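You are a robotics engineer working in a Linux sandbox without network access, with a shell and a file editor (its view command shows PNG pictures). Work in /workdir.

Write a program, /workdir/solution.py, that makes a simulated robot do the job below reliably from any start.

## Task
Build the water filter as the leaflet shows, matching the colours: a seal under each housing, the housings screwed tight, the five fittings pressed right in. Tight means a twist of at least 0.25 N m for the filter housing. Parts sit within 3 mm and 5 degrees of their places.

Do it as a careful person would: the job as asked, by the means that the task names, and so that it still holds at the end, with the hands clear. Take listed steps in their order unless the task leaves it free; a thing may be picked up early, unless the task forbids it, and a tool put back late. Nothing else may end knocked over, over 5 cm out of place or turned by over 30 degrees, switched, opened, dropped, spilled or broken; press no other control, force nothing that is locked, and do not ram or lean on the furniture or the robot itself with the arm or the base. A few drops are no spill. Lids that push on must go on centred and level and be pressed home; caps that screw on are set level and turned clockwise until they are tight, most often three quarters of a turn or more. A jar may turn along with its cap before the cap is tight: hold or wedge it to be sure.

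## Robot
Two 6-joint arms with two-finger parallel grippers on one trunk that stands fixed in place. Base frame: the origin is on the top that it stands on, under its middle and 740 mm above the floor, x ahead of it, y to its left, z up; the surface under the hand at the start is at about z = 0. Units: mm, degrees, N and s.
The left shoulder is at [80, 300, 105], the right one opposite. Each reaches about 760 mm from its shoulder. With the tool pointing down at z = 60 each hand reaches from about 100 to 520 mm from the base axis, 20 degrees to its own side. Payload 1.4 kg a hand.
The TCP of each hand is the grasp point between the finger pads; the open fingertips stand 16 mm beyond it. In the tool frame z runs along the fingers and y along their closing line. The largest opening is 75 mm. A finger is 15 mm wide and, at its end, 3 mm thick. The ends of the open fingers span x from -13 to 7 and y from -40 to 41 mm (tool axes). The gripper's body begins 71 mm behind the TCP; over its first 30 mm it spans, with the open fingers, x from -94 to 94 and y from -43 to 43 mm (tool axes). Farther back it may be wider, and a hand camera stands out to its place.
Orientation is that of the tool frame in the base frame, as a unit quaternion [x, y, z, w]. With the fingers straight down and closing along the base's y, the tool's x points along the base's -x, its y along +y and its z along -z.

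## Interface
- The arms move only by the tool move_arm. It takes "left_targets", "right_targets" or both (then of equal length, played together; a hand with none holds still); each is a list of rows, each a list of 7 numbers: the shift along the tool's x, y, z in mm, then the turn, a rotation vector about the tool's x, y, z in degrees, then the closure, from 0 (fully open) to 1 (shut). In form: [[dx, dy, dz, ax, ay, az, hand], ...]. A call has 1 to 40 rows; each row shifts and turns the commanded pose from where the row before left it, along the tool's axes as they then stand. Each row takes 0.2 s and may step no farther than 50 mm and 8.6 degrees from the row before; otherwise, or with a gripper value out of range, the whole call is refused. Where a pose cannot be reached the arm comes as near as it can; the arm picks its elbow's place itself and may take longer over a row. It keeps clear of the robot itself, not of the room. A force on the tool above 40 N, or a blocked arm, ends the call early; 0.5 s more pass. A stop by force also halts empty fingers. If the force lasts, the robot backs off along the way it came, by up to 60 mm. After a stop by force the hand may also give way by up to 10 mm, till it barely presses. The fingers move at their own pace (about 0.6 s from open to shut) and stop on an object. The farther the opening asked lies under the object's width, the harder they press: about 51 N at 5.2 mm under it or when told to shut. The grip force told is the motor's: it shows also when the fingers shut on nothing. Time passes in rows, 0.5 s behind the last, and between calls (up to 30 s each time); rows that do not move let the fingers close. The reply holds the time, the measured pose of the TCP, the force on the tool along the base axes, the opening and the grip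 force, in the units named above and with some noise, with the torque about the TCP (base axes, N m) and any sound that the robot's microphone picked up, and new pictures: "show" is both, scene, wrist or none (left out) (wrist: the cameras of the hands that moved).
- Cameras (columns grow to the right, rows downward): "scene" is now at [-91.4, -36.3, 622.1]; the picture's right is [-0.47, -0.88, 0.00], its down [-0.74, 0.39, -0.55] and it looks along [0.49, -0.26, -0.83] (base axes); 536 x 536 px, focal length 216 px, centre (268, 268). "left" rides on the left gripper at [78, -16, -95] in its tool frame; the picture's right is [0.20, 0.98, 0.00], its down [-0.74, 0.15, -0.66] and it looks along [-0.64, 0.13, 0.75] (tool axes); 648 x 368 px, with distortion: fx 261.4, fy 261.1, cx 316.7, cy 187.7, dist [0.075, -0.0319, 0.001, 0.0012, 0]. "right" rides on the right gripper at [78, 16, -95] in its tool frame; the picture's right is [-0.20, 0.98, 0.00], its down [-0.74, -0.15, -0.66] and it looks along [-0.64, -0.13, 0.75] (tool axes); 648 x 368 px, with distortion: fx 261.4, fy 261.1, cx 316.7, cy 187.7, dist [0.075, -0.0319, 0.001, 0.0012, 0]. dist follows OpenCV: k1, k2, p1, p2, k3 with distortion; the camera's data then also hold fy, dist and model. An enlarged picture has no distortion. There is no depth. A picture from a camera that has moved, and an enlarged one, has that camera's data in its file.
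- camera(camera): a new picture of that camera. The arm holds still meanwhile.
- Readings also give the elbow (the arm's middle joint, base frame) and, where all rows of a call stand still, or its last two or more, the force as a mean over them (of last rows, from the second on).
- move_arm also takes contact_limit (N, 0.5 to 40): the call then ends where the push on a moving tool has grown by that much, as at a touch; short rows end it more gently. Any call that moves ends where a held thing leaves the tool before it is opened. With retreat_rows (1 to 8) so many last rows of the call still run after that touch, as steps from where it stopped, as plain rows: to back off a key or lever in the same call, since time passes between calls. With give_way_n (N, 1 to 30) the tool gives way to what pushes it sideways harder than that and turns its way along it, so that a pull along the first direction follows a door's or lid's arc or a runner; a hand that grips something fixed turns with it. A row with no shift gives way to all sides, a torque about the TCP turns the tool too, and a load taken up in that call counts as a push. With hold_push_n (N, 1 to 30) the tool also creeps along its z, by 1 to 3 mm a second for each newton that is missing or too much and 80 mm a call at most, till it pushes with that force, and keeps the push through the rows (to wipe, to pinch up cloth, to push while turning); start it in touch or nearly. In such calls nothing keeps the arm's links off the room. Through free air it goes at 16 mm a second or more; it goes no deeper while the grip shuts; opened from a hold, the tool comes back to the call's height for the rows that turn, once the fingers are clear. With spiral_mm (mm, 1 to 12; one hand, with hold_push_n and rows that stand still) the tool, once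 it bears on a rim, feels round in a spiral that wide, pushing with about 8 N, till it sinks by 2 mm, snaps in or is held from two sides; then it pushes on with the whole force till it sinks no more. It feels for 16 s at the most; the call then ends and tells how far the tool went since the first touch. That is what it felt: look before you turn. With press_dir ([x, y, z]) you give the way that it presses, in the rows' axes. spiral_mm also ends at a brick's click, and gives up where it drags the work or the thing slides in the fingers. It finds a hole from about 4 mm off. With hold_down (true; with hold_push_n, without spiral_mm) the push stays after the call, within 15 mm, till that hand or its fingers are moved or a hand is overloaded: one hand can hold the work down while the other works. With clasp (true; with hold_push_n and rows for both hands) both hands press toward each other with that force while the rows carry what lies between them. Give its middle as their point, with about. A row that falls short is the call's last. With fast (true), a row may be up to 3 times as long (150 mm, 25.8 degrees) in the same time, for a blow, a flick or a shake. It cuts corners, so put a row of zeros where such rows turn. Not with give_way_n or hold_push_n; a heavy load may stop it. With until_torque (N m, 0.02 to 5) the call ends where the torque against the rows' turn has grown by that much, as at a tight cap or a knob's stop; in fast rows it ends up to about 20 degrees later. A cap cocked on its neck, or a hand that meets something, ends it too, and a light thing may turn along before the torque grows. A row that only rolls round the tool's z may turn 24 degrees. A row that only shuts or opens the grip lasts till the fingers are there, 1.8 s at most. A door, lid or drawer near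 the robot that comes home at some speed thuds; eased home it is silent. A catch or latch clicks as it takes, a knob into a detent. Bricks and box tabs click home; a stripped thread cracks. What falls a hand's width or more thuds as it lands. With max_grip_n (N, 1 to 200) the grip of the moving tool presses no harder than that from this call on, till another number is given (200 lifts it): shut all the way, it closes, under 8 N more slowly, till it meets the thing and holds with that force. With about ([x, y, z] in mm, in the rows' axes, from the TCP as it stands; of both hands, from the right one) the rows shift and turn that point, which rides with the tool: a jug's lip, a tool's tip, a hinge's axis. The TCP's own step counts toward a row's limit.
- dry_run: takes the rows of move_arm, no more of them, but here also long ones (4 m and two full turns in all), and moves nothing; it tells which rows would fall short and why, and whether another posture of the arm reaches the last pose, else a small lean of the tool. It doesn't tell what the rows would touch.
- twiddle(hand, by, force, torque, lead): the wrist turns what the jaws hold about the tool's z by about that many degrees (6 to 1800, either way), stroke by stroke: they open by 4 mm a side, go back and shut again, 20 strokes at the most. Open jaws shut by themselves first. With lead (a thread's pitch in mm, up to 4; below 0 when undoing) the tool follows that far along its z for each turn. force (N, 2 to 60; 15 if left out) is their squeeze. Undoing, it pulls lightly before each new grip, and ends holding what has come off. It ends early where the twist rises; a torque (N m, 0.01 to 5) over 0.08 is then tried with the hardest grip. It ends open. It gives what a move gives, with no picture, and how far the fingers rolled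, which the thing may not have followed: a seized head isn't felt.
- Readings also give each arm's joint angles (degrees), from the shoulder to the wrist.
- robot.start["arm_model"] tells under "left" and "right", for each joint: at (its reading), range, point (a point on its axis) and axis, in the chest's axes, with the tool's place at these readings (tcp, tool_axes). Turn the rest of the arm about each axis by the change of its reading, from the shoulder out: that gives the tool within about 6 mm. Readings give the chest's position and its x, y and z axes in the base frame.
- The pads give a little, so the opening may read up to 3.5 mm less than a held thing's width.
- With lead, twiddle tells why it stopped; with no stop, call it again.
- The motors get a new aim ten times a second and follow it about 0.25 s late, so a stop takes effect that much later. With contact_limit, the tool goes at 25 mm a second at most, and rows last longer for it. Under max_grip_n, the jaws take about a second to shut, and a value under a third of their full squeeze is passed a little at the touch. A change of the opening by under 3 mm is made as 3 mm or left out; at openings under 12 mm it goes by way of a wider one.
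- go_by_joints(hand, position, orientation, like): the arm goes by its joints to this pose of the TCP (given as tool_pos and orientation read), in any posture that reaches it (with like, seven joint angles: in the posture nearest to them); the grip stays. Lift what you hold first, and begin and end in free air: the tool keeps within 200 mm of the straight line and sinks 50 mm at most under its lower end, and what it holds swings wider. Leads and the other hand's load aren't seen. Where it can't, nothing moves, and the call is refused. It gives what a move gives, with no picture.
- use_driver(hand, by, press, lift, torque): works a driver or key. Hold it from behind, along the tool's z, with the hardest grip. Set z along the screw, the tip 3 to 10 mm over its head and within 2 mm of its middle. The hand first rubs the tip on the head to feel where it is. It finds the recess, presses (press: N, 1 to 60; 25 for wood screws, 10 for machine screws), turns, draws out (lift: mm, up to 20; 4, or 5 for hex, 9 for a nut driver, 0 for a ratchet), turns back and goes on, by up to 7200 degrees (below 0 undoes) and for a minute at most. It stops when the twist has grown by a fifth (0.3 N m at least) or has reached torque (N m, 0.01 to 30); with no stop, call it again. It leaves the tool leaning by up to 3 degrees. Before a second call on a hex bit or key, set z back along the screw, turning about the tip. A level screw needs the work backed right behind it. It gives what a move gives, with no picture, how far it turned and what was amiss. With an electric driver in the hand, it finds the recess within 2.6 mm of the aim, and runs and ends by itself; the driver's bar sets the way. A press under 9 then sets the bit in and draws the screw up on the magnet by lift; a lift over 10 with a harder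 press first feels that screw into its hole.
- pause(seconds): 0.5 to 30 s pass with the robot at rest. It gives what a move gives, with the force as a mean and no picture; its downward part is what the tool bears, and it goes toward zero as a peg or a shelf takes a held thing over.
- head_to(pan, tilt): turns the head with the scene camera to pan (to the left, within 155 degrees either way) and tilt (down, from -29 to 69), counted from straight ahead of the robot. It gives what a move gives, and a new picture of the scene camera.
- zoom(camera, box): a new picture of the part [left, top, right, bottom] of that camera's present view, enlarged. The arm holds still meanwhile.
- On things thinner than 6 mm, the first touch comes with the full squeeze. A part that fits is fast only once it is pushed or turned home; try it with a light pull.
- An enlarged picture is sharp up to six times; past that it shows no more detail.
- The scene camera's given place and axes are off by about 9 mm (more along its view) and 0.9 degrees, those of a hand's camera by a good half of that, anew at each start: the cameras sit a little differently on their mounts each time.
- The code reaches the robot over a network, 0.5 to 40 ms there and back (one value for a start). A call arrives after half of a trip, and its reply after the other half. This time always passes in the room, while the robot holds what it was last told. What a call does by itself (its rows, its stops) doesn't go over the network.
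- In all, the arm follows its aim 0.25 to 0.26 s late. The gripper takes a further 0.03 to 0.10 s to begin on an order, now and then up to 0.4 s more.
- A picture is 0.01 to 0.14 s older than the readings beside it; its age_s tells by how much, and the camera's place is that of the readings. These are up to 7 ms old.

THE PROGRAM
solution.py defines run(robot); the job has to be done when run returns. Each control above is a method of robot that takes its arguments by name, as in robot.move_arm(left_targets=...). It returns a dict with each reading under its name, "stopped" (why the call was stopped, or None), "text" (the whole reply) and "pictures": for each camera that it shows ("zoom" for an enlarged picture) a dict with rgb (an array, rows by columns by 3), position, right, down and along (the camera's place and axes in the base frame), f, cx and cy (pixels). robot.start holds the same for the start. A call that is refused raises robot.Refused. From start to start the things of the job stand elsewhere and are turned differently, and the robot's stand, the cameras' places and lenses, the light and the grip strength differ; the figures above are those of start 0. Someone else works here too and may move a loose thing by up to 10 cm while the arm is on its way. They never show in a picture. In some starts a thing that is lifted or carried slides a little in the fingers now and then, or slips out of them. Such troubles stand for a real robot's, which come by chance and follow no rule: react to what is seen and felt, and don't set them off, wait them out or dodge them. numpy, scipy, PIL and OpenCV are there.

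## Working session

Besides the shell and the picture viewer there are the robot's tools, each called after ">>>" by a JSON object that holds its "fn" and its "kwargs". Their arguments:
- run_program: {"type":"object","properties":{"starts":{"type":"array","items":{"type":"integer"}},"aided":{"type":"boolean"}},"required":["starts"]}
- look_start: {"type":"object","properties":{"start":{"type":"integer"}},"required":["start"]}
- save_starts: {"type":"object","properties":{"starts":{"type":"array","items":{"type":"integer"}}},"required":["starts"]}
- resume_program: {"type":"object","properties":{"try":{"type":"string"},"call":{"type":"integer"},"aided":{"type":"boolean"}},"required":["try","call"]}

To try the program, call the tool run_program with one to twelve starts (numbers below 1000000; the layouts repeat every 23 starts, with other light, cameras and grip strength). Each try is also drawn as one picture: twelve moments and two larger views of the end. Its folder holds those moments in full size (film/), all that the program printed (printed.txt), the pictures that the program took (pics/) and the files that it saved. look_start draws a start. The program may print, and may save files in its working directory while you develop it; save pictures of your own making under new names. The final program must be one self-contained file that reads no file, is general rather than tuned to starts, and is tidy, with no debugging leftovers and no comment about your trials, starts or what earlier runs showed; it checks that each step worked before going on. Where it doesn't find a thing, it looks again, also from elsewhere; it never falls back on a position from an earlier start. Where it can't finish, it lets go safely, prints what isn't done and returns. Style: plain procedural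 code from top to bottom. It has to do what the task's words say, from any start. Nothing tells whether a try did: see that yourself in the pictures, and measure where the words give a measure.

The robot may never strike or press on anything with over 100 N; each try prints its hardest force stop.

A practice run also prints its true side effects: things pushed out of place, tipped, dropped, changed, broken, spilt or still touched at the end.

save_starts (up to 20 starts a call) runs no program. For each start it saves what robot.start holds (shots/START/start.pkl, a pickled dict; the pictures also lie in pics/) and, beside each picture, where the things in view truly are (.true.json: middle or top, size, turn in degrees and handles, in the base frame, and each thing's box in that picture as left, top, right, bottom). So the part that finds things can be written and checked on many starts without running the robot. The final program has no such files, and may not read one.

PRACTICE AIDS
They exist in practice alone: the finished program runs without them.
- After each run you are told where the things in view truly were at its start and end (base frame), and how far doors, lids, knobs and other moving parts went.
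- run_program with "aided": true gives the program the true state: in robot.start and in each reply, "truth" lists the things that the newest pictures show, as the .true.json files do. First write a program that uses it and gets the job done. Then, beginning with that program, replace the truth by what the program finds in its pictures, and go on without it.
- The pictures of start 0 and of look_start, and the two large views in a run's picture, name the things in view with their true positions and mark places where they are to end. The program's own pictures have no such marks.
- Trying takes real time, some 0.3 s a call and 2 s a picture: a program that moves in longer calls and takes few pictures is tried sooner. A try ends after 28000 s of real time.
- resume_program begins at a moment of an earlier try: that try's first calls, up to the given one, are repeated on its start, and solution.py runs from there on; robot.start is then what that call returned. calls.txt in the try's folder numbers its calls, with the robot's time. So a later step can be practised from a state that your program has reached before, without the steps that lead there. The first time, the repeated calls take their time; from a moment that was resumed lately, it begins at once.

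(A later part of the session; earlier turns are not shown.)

```bash
cd /workdir; cat > solution.py <<'E'
import numpy as np, cv2, json
def run(robot):
    print([m for m in dir(robot) if not m.startswith('_')])
    print(robot.start.keys())
    print(json.dumps(robot.start.get('truth'))[:6000])
    for box in [[145,90,315,210],[150,90,240,180],[225,90,315,180],[150,140,240,230],[225,140,315,230],[210,220,330,310],[300,180,390,270],[150,215,240,305],[210,170,310,250]]:
        r=robot.zoom(camera='scene',box=box)
        print(r['text'])
        print({k:(v if k!='rgb' else v.shape) for k,v in r['pictures']['zoom'].items()})
    r=robot.zoom(camera='right',box=[200,0,450,200])
    print({k:(v if k!='rgb' else v.shape) for k,v in r['pictures']['zoom'].items()})
    r=robot.zoom(camera='right',box=[0,0,648,368])
    print({k:(v if k!='rgb' else v.shape) for k,v in r['pictures']['zoom'].items()})
    print(r.keys())
E
```

```text
(no output)
```

>>> {"fn": "run_program", "kwargs": {"starts": [1], "aided": true}}

```text
start 1: the program ran to its end; ended at 0 s after 11 calls; force stops 0; side effects: none; picture: runs/004_start1/film.png
truly, at the start (base frame, mm): filter base middle [293.0, -115.0, 27.0], turned -90.0 degrees; seal ring middle [426.0, -28.0, 19.0], turned 90.0 degrees; sediment cartridge middle [80.0, -90.0, 48.0], turned 79.0 degrees; seal ring middle [426.0, -115.0, 19.0], turned 90.0 degrees; carbon cartridge middle [501.0, -214.0, 48.0], turned 77.0 degrees; seal ring middle [426.0, -202.0, 19.0], turned 90.0 degrees; resin cartridge middle [510.0, -76.0, 48.0], turned 26.0 degrees; filter housing middle [281.0, 70.0, 28.0], turned 170.0 degrees; filter housing middle [237.0, 186.0, 53.0], turned 96.0 degrees; filter housing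 middle [449.0, 120.0, 28.0], turned -97.0 degrees; inlet elbow middle [519.0, -154.0, 8.0], turned 31.0 degrees; drain bung middle [514.0, -5.0, 11.0], turned -12.0 degrees; tap knob middle [623.0, -351.0, 15.0], turned 110.0 degrees; swan spout middle [242.0, -347.0, 75.0], turned -99.0 degrees; pilot nozzle middle [398.0, 300.0, 38.0], turned 90.0 degrees; flame probe middle [398.0, 258.0, 38.0], turned 90.0 degrees
truly, at the end (base frame, mm): filter base middle [293.0, -115.0, 27.0], turned -90.0 degrees; seal ring middle [426.0, -28.0, 19.0], turned 90.0 degrees; sediment cartridge middle [80.0, -90.0, 48.0], turned 79.0 degrees; seal ring middle [426.0, -115.0, 19.0], turned 90.0 degrees; carbon cartridge middle [501.0, -214.0, 48.0], turned 77.0 degrees; seal ring middle [426.0, -202.0, 19.0], turned 90.0 degrees; resin cartridge middle [510.0, -76.0, 48.0], turned 26.0 degrees; filter housing middle [281.0, 70.0, 28.0], turned 170.0 degrees; filter housing middle [237.0, 186.0, 53.0], turned 96.0 degrees; filter housing middle [449.0, 120.0, 28.0], turned -97.0 degrees; inlet elbow middle [519.0, -154.0, 8.0], turned 31.0 degrees; drain bung middle [514.0, -5.0, 11.0], turned -12.0 degrees; tap knob middle [623.0, -351.0, 15.0], turned 110.0 degrees; swan spout middle [242.0, -347.0, 75.0], turned -99.0 degrees; pilot nozzle middle [398.0, 300.0, 38.0], turned 90.0 degrees; flame probe middle [398.0, 258.0, 38.0], turned 90.0 degrees
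6, -0.849 ]), 'f': 1509.6, 'cx': 256.1, 'cy': 1060.1, 'age_s': 0.031, 'rgb': (536, 536, 3)}
5.96 times; it has an f, cx and cy of its own
{'position': array([-86.4, -17.1, 620. ]), 'right': array([-0.2263, -0.9741,  0.    ]), 'down': array([-0.827 ,  0.1921, -0.5284]), 'along': array([ 0.5147, -0.1196, -0.849 ]), 'f': 1509.6, 'cx': 702.8, 'cy': 762.3, 'age_s': 0.051, 'rgb': (536, 536, 3)}
5.96 times; it has an f, cx and cy of its own
{'position': array([-86.4, -17.1, 620. ]), 'right': array([-0.2263, -0.9741,  0.    ]), 'down': array([-0.827 ,  0.1921, -0.5284]), 'along': array([ 0.5147, -0.1196, -0.849 ]), 'f': 1509.6, 'cx': 256.1, 'cy': 762.3, 'age_s': 0.025, 'rgb': (536, 536, 3)}
4.47 times; it has an f, cx and cy of its own
{'position': array([-86.4, -17.1, 620. ]), 'right': array([-0.2263, -0.9741,  0.    ]), 'down': array([-0.827 ,  0.1921, -0.5284]), 'along': array([ 0.5147, -0.1196, -0.849 ]), 'f': 1132.2, 'cx': 259.1, 'cy': 281.4, 'age_s': 0.022, 'rgb': (536, 536, 3)}
5.96 times; it has an f, cx and cy of its own
{'position': array([-86.4, -17.1, 620. ]), 'right': array([-0.2263, -0.9741,  0.    ]), 'down': array([-0.827 ,  0.1921, -0.5284]), 'along': array([ 0.5147, -0.1196, -0.849 ]), 'f': 1509.6, 'cx': -190.6, 'cy': 524.1, 'age_s': 0.052, 'rgb': (536, 536, 3)}
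5.96 times; it has an f, cx and cy of its own
{'position': array([-86.4, -17.1, 620. ]), 'right': array([-0.2263, -0.9741,  0.    ]), 'down': array([-0.827 ,  0.1921, -0.5284]), 'along': array([ 0.5147, -0.1196, -0.849 ]), 'f': 1509.6, 'cx': 702.8, 'cy': 315.6, 'age_s': 0.039, 'rgb': (536, 536, 3)}
5.36 times; it has an f, cx and cy of its own
{'position': array([-86.4, -17.1, 620. ]), 'right': array([-0.2263, -0.9741,  0.    ]), 'down': array([-0.827 ,  0.1921, -0.5284]), 'along': array([ 0.5147, -0.1196, -0.849 ]), 'f': 1358.6, 'cx': 310.9, 'cy': 578.9, 'age_s': 0.036, 'rgb': (536, 536, 3)}
{'position': array([ 230. , -278.9,  222.4]), 'right': array([0.2064, 0.9784, 0.0083]), 'down': array([ 0.7437, -0.1624,  0.6485]), 'along': array([ 0.6357, -0.1277, -0.7612]), 'f': 498.2, 'cx': 309.1, 'cy': 348.5, 'age_s': 0.027, 'rgb': (372, 648, 3)}
{'position': array([ 230. , -278.9,  222.4]), 'right': array([0.2064, 0.9784, 0.0083]), 'down': array([ 0.7437, -0.1624,  0.6485]), 'along': array([ 0.6357, -0.1277, -0.7612]), 'f': 267.4, 'cx': 317.2, 'cy': 190.5, 'age_s': 0.047, 'rgb': (372, 648, 3)}
dict_keys(['stopped', 'text', '1.02 times; it has an f, cx and cy of its own', 'truth', 'pictures'])
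```

```bash
cd /workdir; ls runs/004_start1 runs/004_start1/pics; head -c 7000 runs/004_start1/printed.txt; cat runs/004_start1/calls.txt
cat > mont.py <<'E'
import sys,cv2,numpy as np
def mont(files,out,cols=3,scale=1.0,label=True):
    ims=[cv2.imread(f) if isinstance(f,str) else f for f in files]
    ims=[cv2.resize(i,None,fx=scale,fy=scale,interpolation=cv2.INTER_AREA if scale<1 else cv2.INTER_CUBIC) for i in ims]
    h=max(i.shape[0] for i in ims);w=max(i.shape[1] for i in ims)
    rows=(len(ims)+cols-1)//cols
    o=np.zeros((rows*h,cols*w,3),np.uint8)
    for k,i in enumerate(ims):
        r,c=divmod(k,cols); o[r*h:r*h+i.shape[0],c*w:c*w+i.shape[1]]=i
        if label and isinstance(files[k],str): cv2.putText(o,files[k].split('/')[-1][:-4] if 'shots' not in files[k] else files[k].split('/')[1],(c*w+3,r*h+14),0,0.5,(0,255,255),1)
    cv2.imwrite(out,o)
if __name__=='__main__':
    mont(sys.argv[4:],sys.argv[1],int(sys.argv[2]),float(sys.argv[3]))
E
python3 mont.py /tmp/a.png 2 1.3 $(ls runs/004_start1/pics/*zoom*.png | sed -n 2,5p)
python3 mont.py /tmp/b.png 2 1.3 $(ls runs/004_start1/pics/*zoom*.png | sed -n 6,9p)
```

```text
runs/004_start1:
calls.txt
film
film.png
pics
printed.txt
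solution.py

runs/004_start1/pics:
000_left.json
000_left.png
000_right.json
000_right.png
000_scene.json
000_scene.png
001_zoom.json
001_zoom.png
002_zoom.json
002_zoom.png
003_zoom.json
003_zoom.png
004_zoom.json
004_zoom.png
005_zoom.json
005_zoom.png
006_zoom.json
006_zoom.png
007_zoom.json
007_zoom.png
008_zoom.json
008_zoom.png
009_zoom.json
009_zoom.png
010_zoom.json
010_zoom.png
011_zoom.json
011_zoom.png
['Refused', 'start']
dict_keys(['stopped', 'text', 'time_s', 'left_tool_pos', 'left_orientation', 'left_ft_force', 'left_wrist_torque', 'left_opening', 'left_grip_force', 'left_joint angles', 'left_elbow', 'right_tool_pos', 'right_orientation', 'right_ft_force', 'right_wrist_torque', 'right_opening', 'right_grip_force', 'right_joint angles', 'right_elbow', 'chest position', 'chest axes', 'head pan, tilt', 'truth', 'pictures', 'arm_model'])
[{"name": "filter base", "centre": [293.0, -115.0, 27.0], "size": [270.0, 136.0, 53.0], "yaw": -90.0, "tilt": 0, "foot_top_z": [0.0, 53.0]}, {"name": "seal ring", "centre": [426.0, -28.0, 19.0], "size": [58.0, 58.0, 5.0], "yaw": 90.0, "tilt": 0, "foot_top_z": [16.0, 21.0]}, {"name": "sediment cartridge", "centre": [80.0, -90.0, 48.0], "size": [36.0, 36.0, 95.0], "yaw": 79.0, "tilt": 0, "foot_top_z": [0.0, 95.0]}, {"name": "seal ring", "centre": [426.0, -115.0, 19.0], "size": [58.0, 58.0, 5.0], "yaw": 90.0, "tilt": 0, "foot_top_z": [16.0, 21.0]}, {"name": "carbon cartridge", "centre": [501.0, -214.0, 48.0], "size": [36.0, 36.0, 95.0], "yaw": 77.0, "tilt": 0, "foot_top_z": [0.0, 95.0]}, {"name": "seal ring", "centre": [426.0, -202.0, 19.0], "size": [58.0, 58.0, 5.0], "yaw": 90.0, "tilt": 0, "foot_top_z": [16.0, 21.0]}, {"name": "resin cartridge", "centre": [510.0, -76.0, 48.0], "size": [36.0, 36.0, 95.0], "yaw": 26.0, "tilt": 0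, "foot_top_z": [0.0, 95.0]}, {"name": "filter housing", "centre": [281.0, 70.0, 28.0], "size": [57.0, 57.0, 106.0], "yaw": 170.0, "tilt": 90, "foot_top_z": [0.0, 57.0]}, {"name": "filter housing", "centre": [237.0, 186.0, 53.0], "size": [57.0, 57.0, 106.0], "yaw": 96.0, "tilt": 0, "foot_top_z": [0.0, 106.0]}, {"name": "filter housing", "centre": [449.0, 120.0, 28.0], "size": [57.0, 57.0, 106.0], "yaw": -97.0, "tilt": 90, "foot_top_z": [0.0, 57.0]}, {"name": "inlet elbow", "centre": [519.0, -154.0, 8.0], "size": [18.0, 33.0, 41.0], "yaw": 31.0, "tilt": 90, "foot_top_z": [-2.0, 19.0]}, {"name": "drain bung", "centre": [514.0, -5.0, 11.0], "size": [21.0, 21.0, 32.0], "yaw": -12.0, "tilt": 90, "foot_top_z": [0.0, 21.0]}, {"name": "tap knob", "centre": [623.0, -351.0, 15.0], "size": [30.0, 30.0, 38.0], "yaw": 110.0, "tilt": 90, "foot_top_z": [0.0, 30.0]}, {"name": "swan spout", "centre": [242.0, -347.0, 75.0], "size": [20.0, 75.0, 136.0], "yaw": -99.0, "tilt": 3, "foot_top_z": [6.0, 145.0]}, {"name": "pilot nozzle", "centre": [398.0, 300.0, 38.0], "size": [15.0, 15.0, 60.0], "yaw": 90.0, "tilt": 0, "foot_top_z": [8.0, 68.0]}, {"name": "flame probe", "centre": [398.0, 258.0, 38.0], "size": [15.0, 15.0, 60.0], "yaw": 90.0, "tilt": 0, "foot_top_z": [8.0, 68.0]}]
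3.15 times; it has an f, cx and cy of its own
{'position': array([-86.4, -17.1, 620. ]), 'right': array([-0.2263, -0.9741,  0.    ]), 'down': array([-0.827 ,  0.1921, -0.5284]), 'along': array([ 0.5147, -0.1196, -0.849 ]), 'f': 799.2, 'cx': 387.8, 'cy': 640.0, 'age_s': 0.038, 'rgb': (536, 536, 3)}
5.96 times; it has an f, cx and cy of its own
{'position': array([-86.4, -17.1, 620. ]), 'right': array([-0.2263, -0.9741,  0.    ]), 'down': array([-0.827 ,  0.1921, -0.5284]), 'along': array([ 0.5147, -0.1196, -0.849 ]), 'f': 1509.6, 'cx': 702.8, 'cy': 1060.1, 'age_s': 0.035, 'rgb': (536, 536, 3)}
5.96 times; it has an f, cx and cy of its own
{'position': array([-86.4, -17.1, 620. ]), 'right': array([-0.2263, -0.9741,  0.    ]), 'down': array([-0.827 ,  0.1921, -0.5284]), 'along': array([ 0.5147, -0.1196, -0.849 ]), 'f': 1509.6, 'cx': 256.1, 'cy': 1060.1, 'age_s': 0.031, 'rgb': (536, 536, 3)}
5.96 times; it has an f, cx and cy of its own
{'position': array([-86.4, -17.1, 620. ]), 'right': array([-0.2263, -0.9741,  0.    ]), 'down': array([-0.827 ,  0.1921, -0.5284]), 'along': array([ 0.5147, -0.1196, -0.849 ]), 'f': 1509.6, 'cx': 702.8, 'cy': 762.3, 'age_s': 0.051, 'rgb': (536, 536, 3)}
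5.96 times; it has an f, cx and cy of its own
{'position': array([-86.4, -17.1, 620. ]), 'right': array([-0.2263, -0.9741,  0.    ]), 'down': array([-0.827 ,  0.1921, -0.5284]), 'along': array([ 0.5147, -0.1196, -0.849 ]), 'f': 1509.6, 'cx': 256.1, 'cy': 762.3, 'age_s': 0.025, 'rgb': (536, 536, 3)}
4.47 times; it has an f, cx and cy of its own
{'position': array([-86.4, -17.1, 620. ]), 'right': array([-0.2263, -0.9741,  0.    ]), 'down': array([-0.827 ,  0.1921, -0.5284]), 'along': array([ 0.5147, -0.1196, -0.849 ]), 'f': 1132.2, 'cx': 259.1, 'cy': 281.4, 'age_s': 0.022, 'rgb': (536, 536, 3)}
5.96 times; it has an f, cx and cy of its own
{'position': array([-86.4, -17.1, 620. ]), 'right': array([-0.2263, -0.9741,  0.    ]), 'down': array([-0.827 ,  0.1921, -0.5284]), 'along': array([ 0.5147, -0.1196, -0.849 ]), 'f': 1509.6, 'cx': -190.6, 'cy': 524.1, 'age_s': 0.052, 'rgb': (536, 536, 3)}
5.96 times; it has an f, cx and cy of its own
{'position': array([-86.4, -17.1, 620. ]), 'right': array([-0.2263, -0.9741,  0.    ]), 'down': array([-0.827 ,  0.1921, -0.5284]), 'along': array([ 0.5147, -0.1196, -0.849 ]), 'f': 1509.6, 'cx': 702.8, 'cy': 315.6, 'age_s': 0.039, 'rgb': (536, 536, 3)}
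5.36 times; it has an f, cx and cy of its own
{'position': array([-86.4, -17.1, 620. ]), 'right': array([-0.2263, -0.9741,  0.    ]), 'down': array([-0.827 ,  0.1921, -0.5284]), 'along': array([ 0.5147, -0.1196, -0.849 ]), 'f': 1358.6, 'cx': 310.9, 'cy': 578.9, 'age_s': 0.036, 'rgb': (536, 536, 3)}
{'position': array([ 230. , -278.9,  222.4]), 'right': array([0.2064, 0.9784, 0.0083]), 'down': array([ 0.7437, -0.1624,  0.6485]), 'along': array([ 0.6357, -0.1277, -0.7612]), 'f': 498.2, 'cx': 309.1, 'cy': 348.5, 'age_s': 0.027, 'rgb': (372, 648, 3)}
{'position': array([ 230. , -278.9,  222.4]), 'right': array([0.2064, 0.9784, 0.0083]), 'down': array([ 0.7437, -0.1624,  0.6485]), 'along': array([ 0.6357, -0.1277, -0.7612]), 'f': 267.4, 'cx': 317.2, 'cy': 190.5, 'age_s': 0.047, 'rgb': (372, 648, 3)}
dict_keys(['stopped', 'text', '1.02 times; it has an f, cx and cy of its own', 'truth', 'pictures'])
1 0.0 s zoom
2 0.1 s zoom
3 0.1 s zoom
4 0.1 s zoom
5 0.1 s zoom
6 0.2 s zoom
7 0.2 s zoom
8 0.2 s zoom
9 0.3 s zoom
10 0.3 s zoom
11 0.3 s zoom
```

View /tmp/a.png

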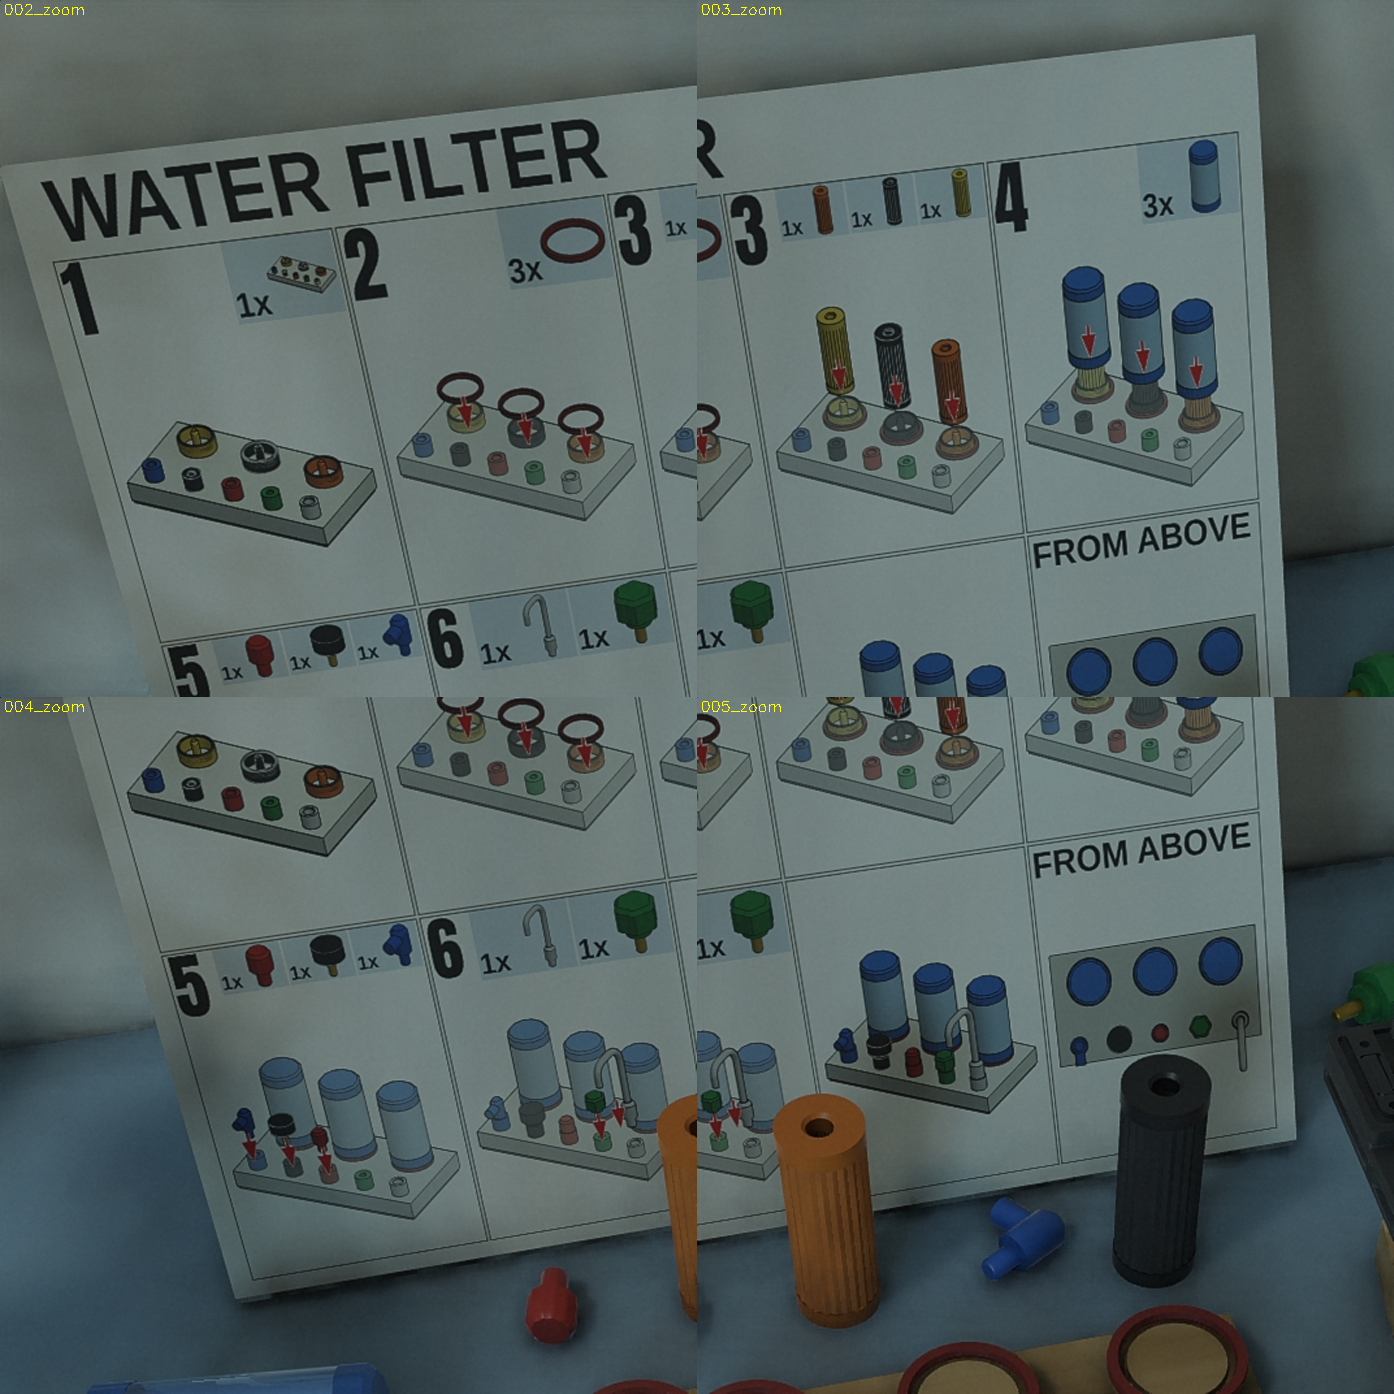

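View /tmp/b.png

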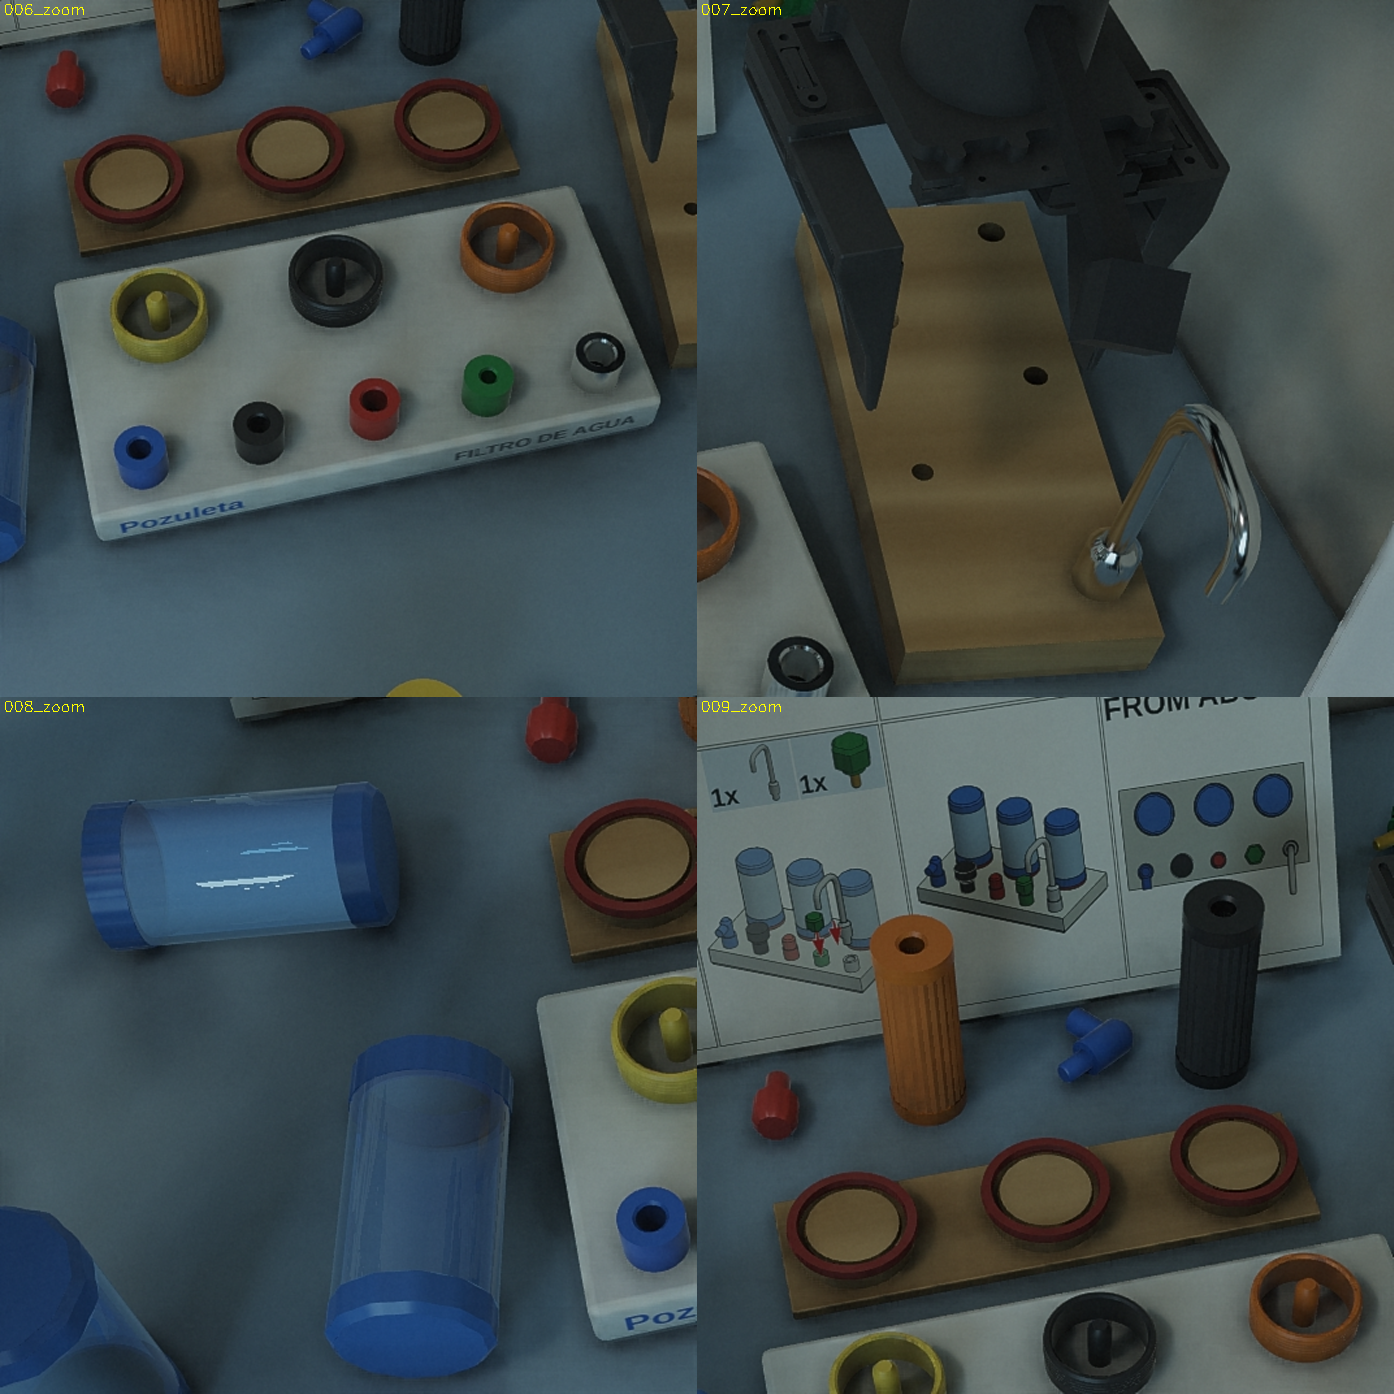

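```bash
cd /workdir; python3 - <<'E'
import cv2,pickle,numpy as np
from mont import mont
ims=[]
for s in range(23):
    d=pickle.load(open(f'shots/{s}/start.pkl','rb'))
    p=d['pictures']['scene']
    # top-down warp
    X,Y=np.meshgrid(np.linspace(700,-50,375),np.linspace(400,-750,575),indexing='ij')
    P=np.stack([X,Y,0*X+15],-1)-p['position']
    u=P@p['right']/(P@p['along'])*p['f']+p['cx'];v=P@p['down']/(P@p['along'])*p['f']+p['cy']
    im=cv2.remap(p['rgb'][...,::-1],u.astype('f'),v.astype('f'),cv2.INTER_CUBIC)
    im=np.clip(im*1.3,0,255).astype(np.uint8)
    cv2.putText(im,str(s),(5,20),0,0.7,(0,255,255),2)
    ims.append(im)
mont(ims[:12],'/tmp/a.png',3);mont(ims[12:],'/tmp/b.png',3)
E
```

```text
(no output)
```

View /tmp/a.png

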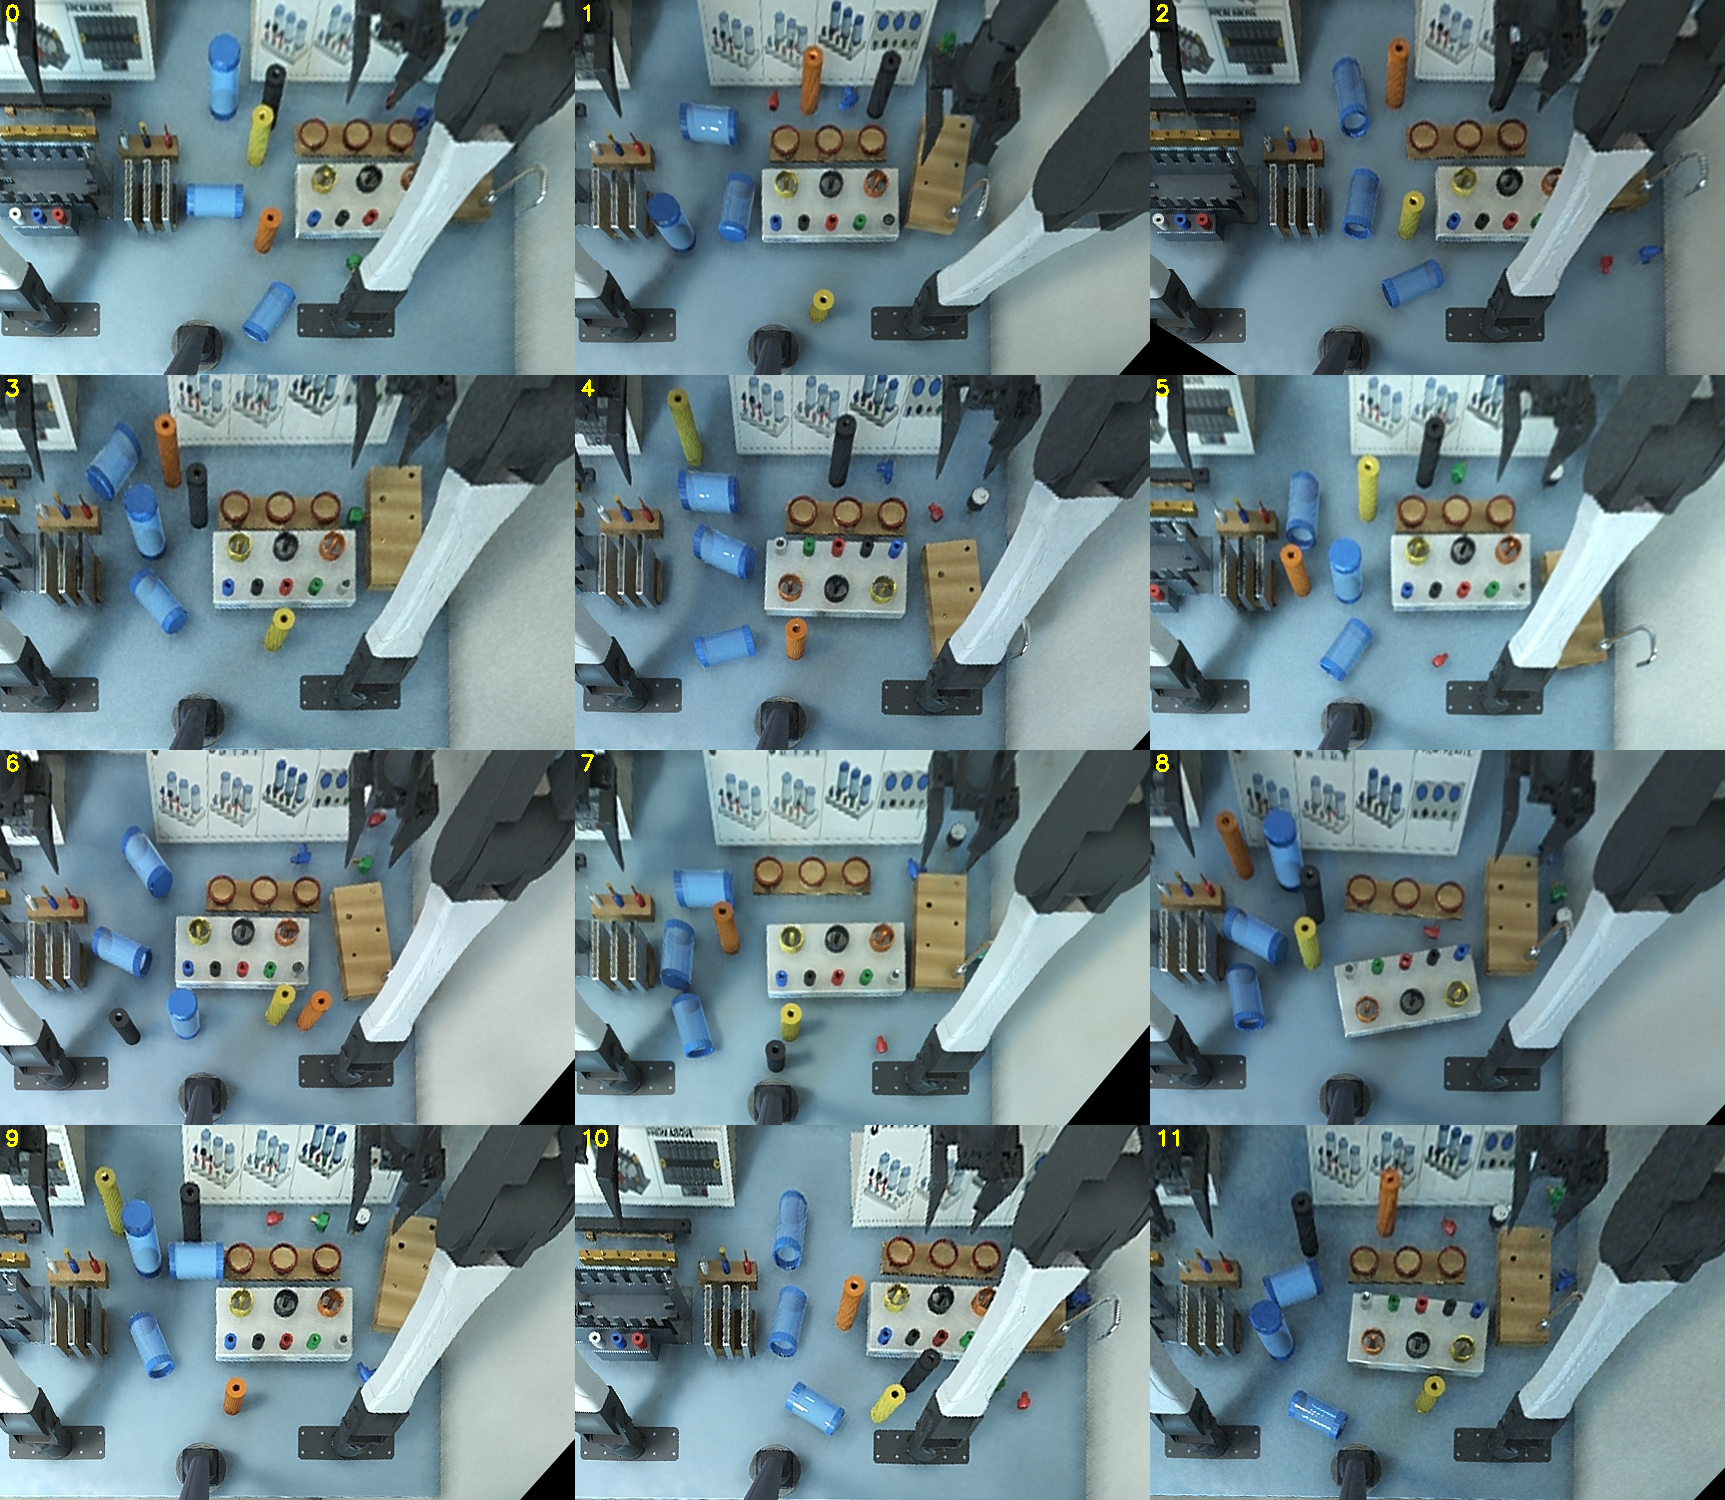

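View /tmp/b.png

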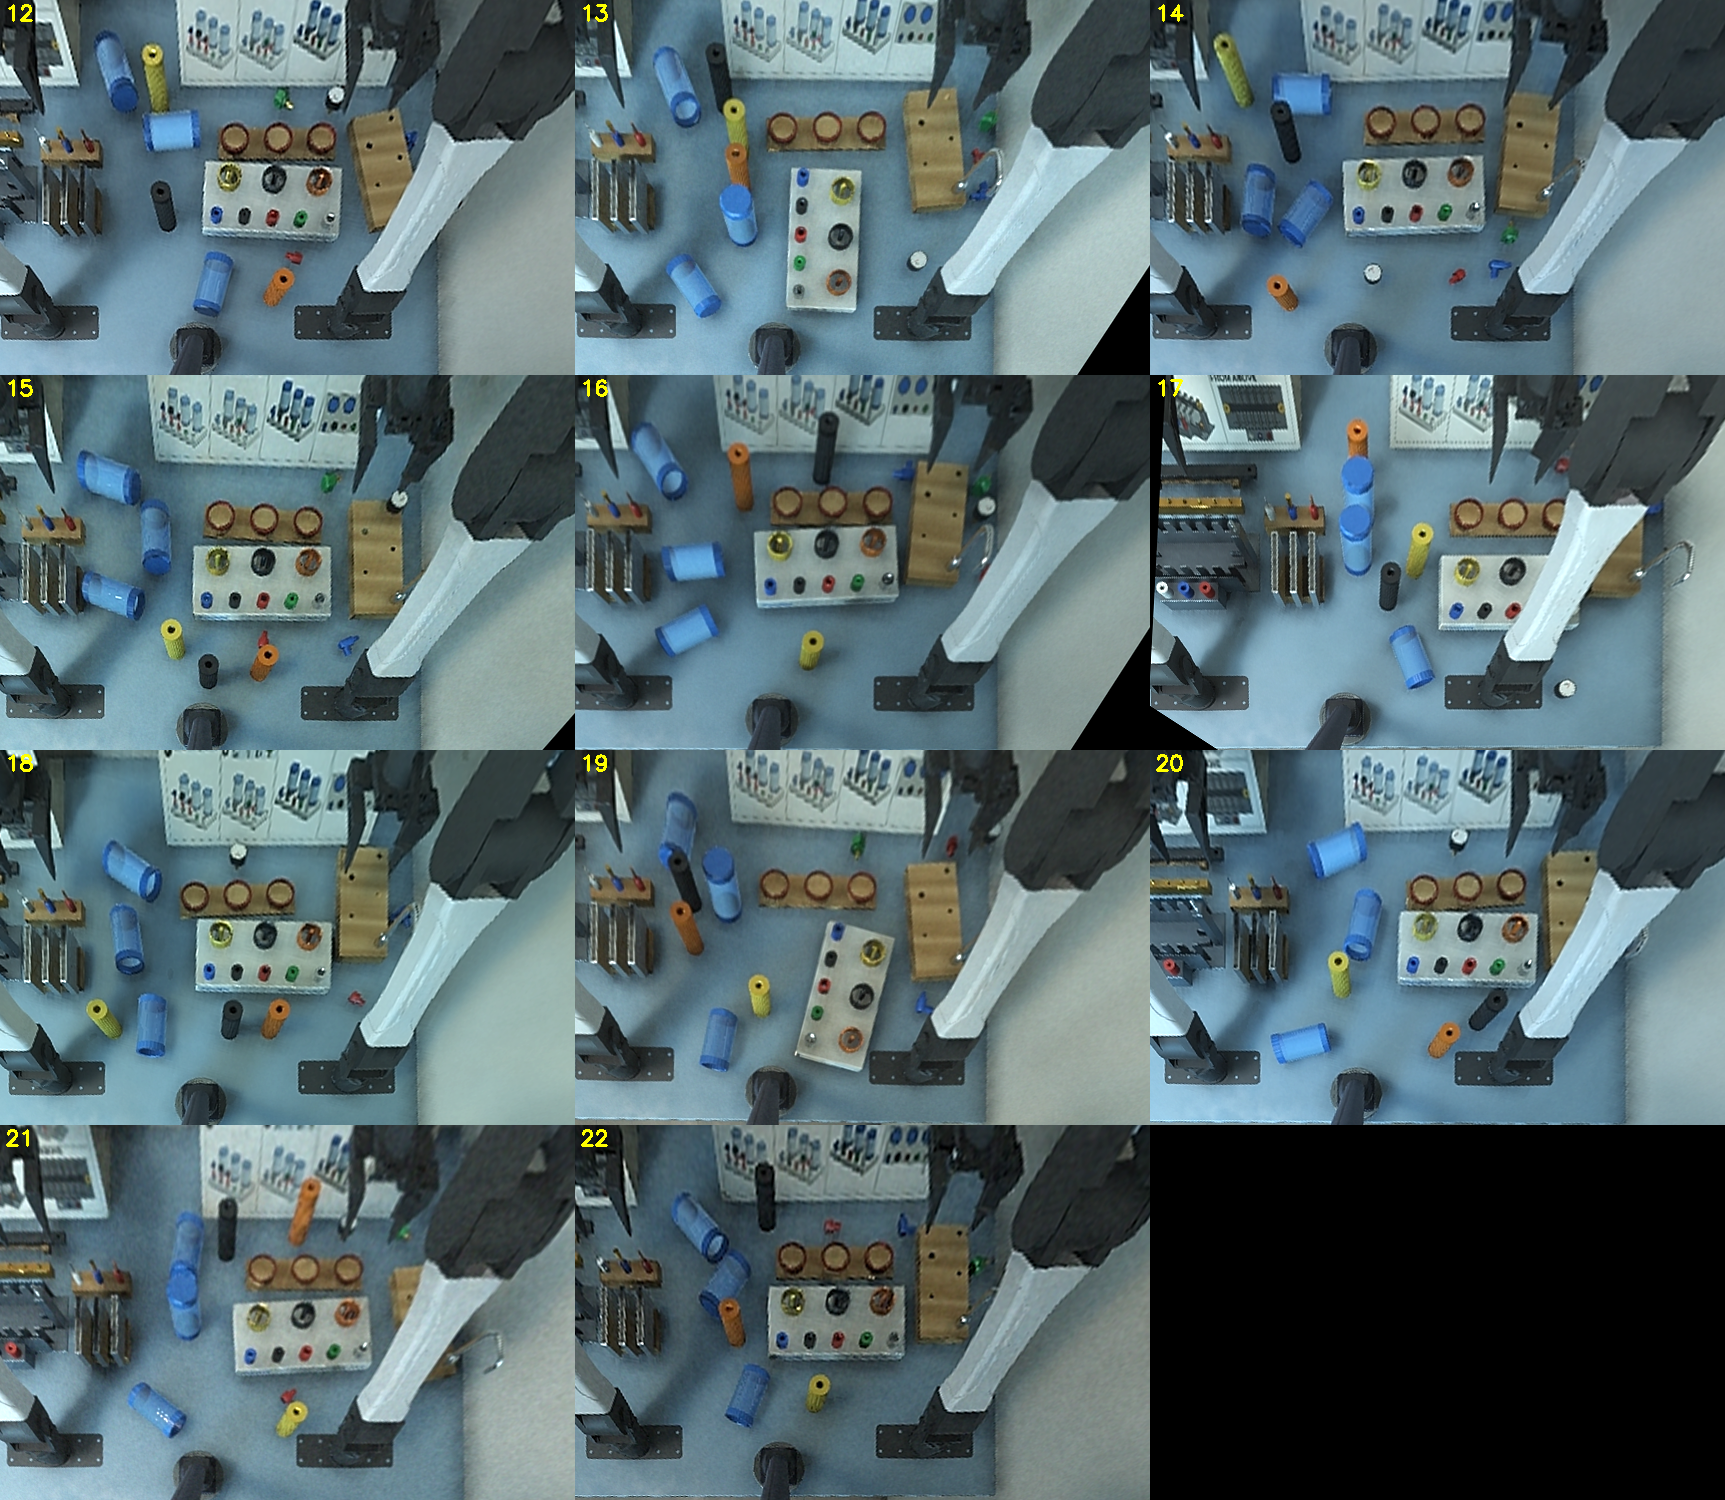

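```bash
mkdir -p /workdir/dev; cd /workdir; cat > dev/base0.py <<'E'
import numpy as np, cv2, json, pickle, time, os
from scipy.spatial.transform import Rotation as Rot
LOG=[]
ST={}
def call(robot,name,**kw):
    t=time.time()
    r=getattr(robot,name)(**kw)
    q={k:v for k,v in r.items() if k!='pictures'}
    q['pictures']={c:{k:v for k,v in p.items() if k!='rgb'} for c,p in r.get('pictures',{}).items()}
    LOG.append((name,kw,q,time.time()-t))
    for k,v in r.items():
        if k.startswith(('left','right')): ST[k]=v
    return r
def dump():
    pickle.dump(LOG,open('log.pkl','wb'))
def pose(h):
    T=np.eye(4);T[:3,:3]=Rot.from_quat(ST[h+'_orientation']).as_matrix();T[:3,3]=ST[h+'_tool_pos'];return T
def mk(p,R):
    T=np.eye(4);T[:3,:3]=R;T[:3,3]=p;return T
DOWN=np.diag([-1.,1,-1])
def rv(*a): return Rot.from_rotvec(np.radians(a)).as_matrix()
def rows_to(A,B,g,mm=30,dg=7):
    d=B[:3,3]-A[:3,3];w=Rot.from_matrix(A[:3,:3].T@B[:3,:3]).as_rotvec()
    n=max(1,int(np.ceil(max(np.linalg.norm(d)/mm,np.degrees(np.linalg.norm(w))/dg))))
    rows=[]
    for i in range(n):
        R=A[:3,:3]@Rot.from_rotvec(w*i/n).as_matrix()
        rows.append([*map(float,R.T@d/n),*map(float,np.degrees(w/n)),g])
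    return rows
def err(A,B):
    return np.round(B[:3,3]-A[:3,3],1),np.round(np.degrees(Rot.from_matrix(B[:3,:3]@A[:3,:3].T).as_rotvec()),2)
E
cat dev/base0.py - > solution.py <<'E'
def run(robot):
    print(os.getcwd(), os.cpu_count())
    t=time.time(); a=np.random.rand(500,500); [a@a for i in range(20)]; print('mm',time.time()-t)
    t=time.time(); s=sum(i*i for i in range(3000000)); print('py',time.time()-t)
    ST.update(robot.start); LOG.append(('start',{},{k:v for k,v in robot.start.items() if k!='pictures'},0))
    h='right'
    C=pose(h)
    def go(B,**kw):
        nonlocal C
        r=call(robot,'move_arm',**{h+'_targets':rows_to(C,B,0)},**kw);C=B
        print(r['time_s'],r['stopped'],*err(B,pose(h)),r[h+'_ft_force'],r[h+'_joint angles'],round(LOG[-1][3],2))
        return r
    r=go(C);print(r['text'])
    for i in range(3): go(C)
    for i in range(3):
        r=call(robot,'pause',seconds=2);print(*err(C,pose(h)))
    P0=C.copy()
    go(mk([307,-295,250],DOWN))
    for i in range(3): go(C)
    for i in range(10): go(mk(C[:3,3]+[1,0,0],DOWN))
    for i in range(10): go(mk(C[:3,3]+[-1,0,0],DOWN))
    for i in range(10): go(mk(C[:3,3]+[0,1,0],DOWN))
    for i in range(10): go(mk(C[:3,3]+[0,-1,0],DOWN))
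    for i in range(10): go(mk(C[:3,3]+[0,0,1],DOWN))
    for i in range(10): go(mk(C[:3,3]+[0,0,-1],DOWN))
    for i in range(6): go(mk(C[:3,3],rv(1,0,0)@C[:3,:3]))
    for i in range(6): go(mk(C[:3,3],rv(-1,0,0)@C[:3,:3]))
    for i in range(6): go(mk(C[:3,3],rv(0,0,1)@C[:3,:3]))
    for i in range(6): go(mk(C[:3,3],rv(0,0,-1)@C[:3,:3]))
    r=call(robot,'dry_run',right_targets=[[0,0,0,0,0,0,0],[-400,0,0,0,0,0,0]]);print(r)
    r=call(robot,'dry_run',right_targets=[[0,0,0,0,0,0,0],[0,0,0,0,0,200,0]]);print(r)
    B=mk([250,-100,250],DOWN)
    r=call(robot,'go_by_joints',hand=h,position=list(B[:3,3]),orientation=list(Rot.from_matrix(B[:3,:3]).as_quat()));C=B;print(r['text'],*err(B,pose(h)))
    go(C);go(C)
    go(mk([200,-100,200],DOWN),show='both')
    r=call(robot,'head_to',pan=0,tilt=40);print(r['text'],r['pictures']['scene']['position'])
    r=call(robot,'camera',camera='left');print(r['text'],LOG[-1][3])
    r=call(robot,'zoom',camera='scene',box=[200,200,300,300]);print(r['text'],LOG[-1][3])
    dump()
E
```

```text
(no output)
```

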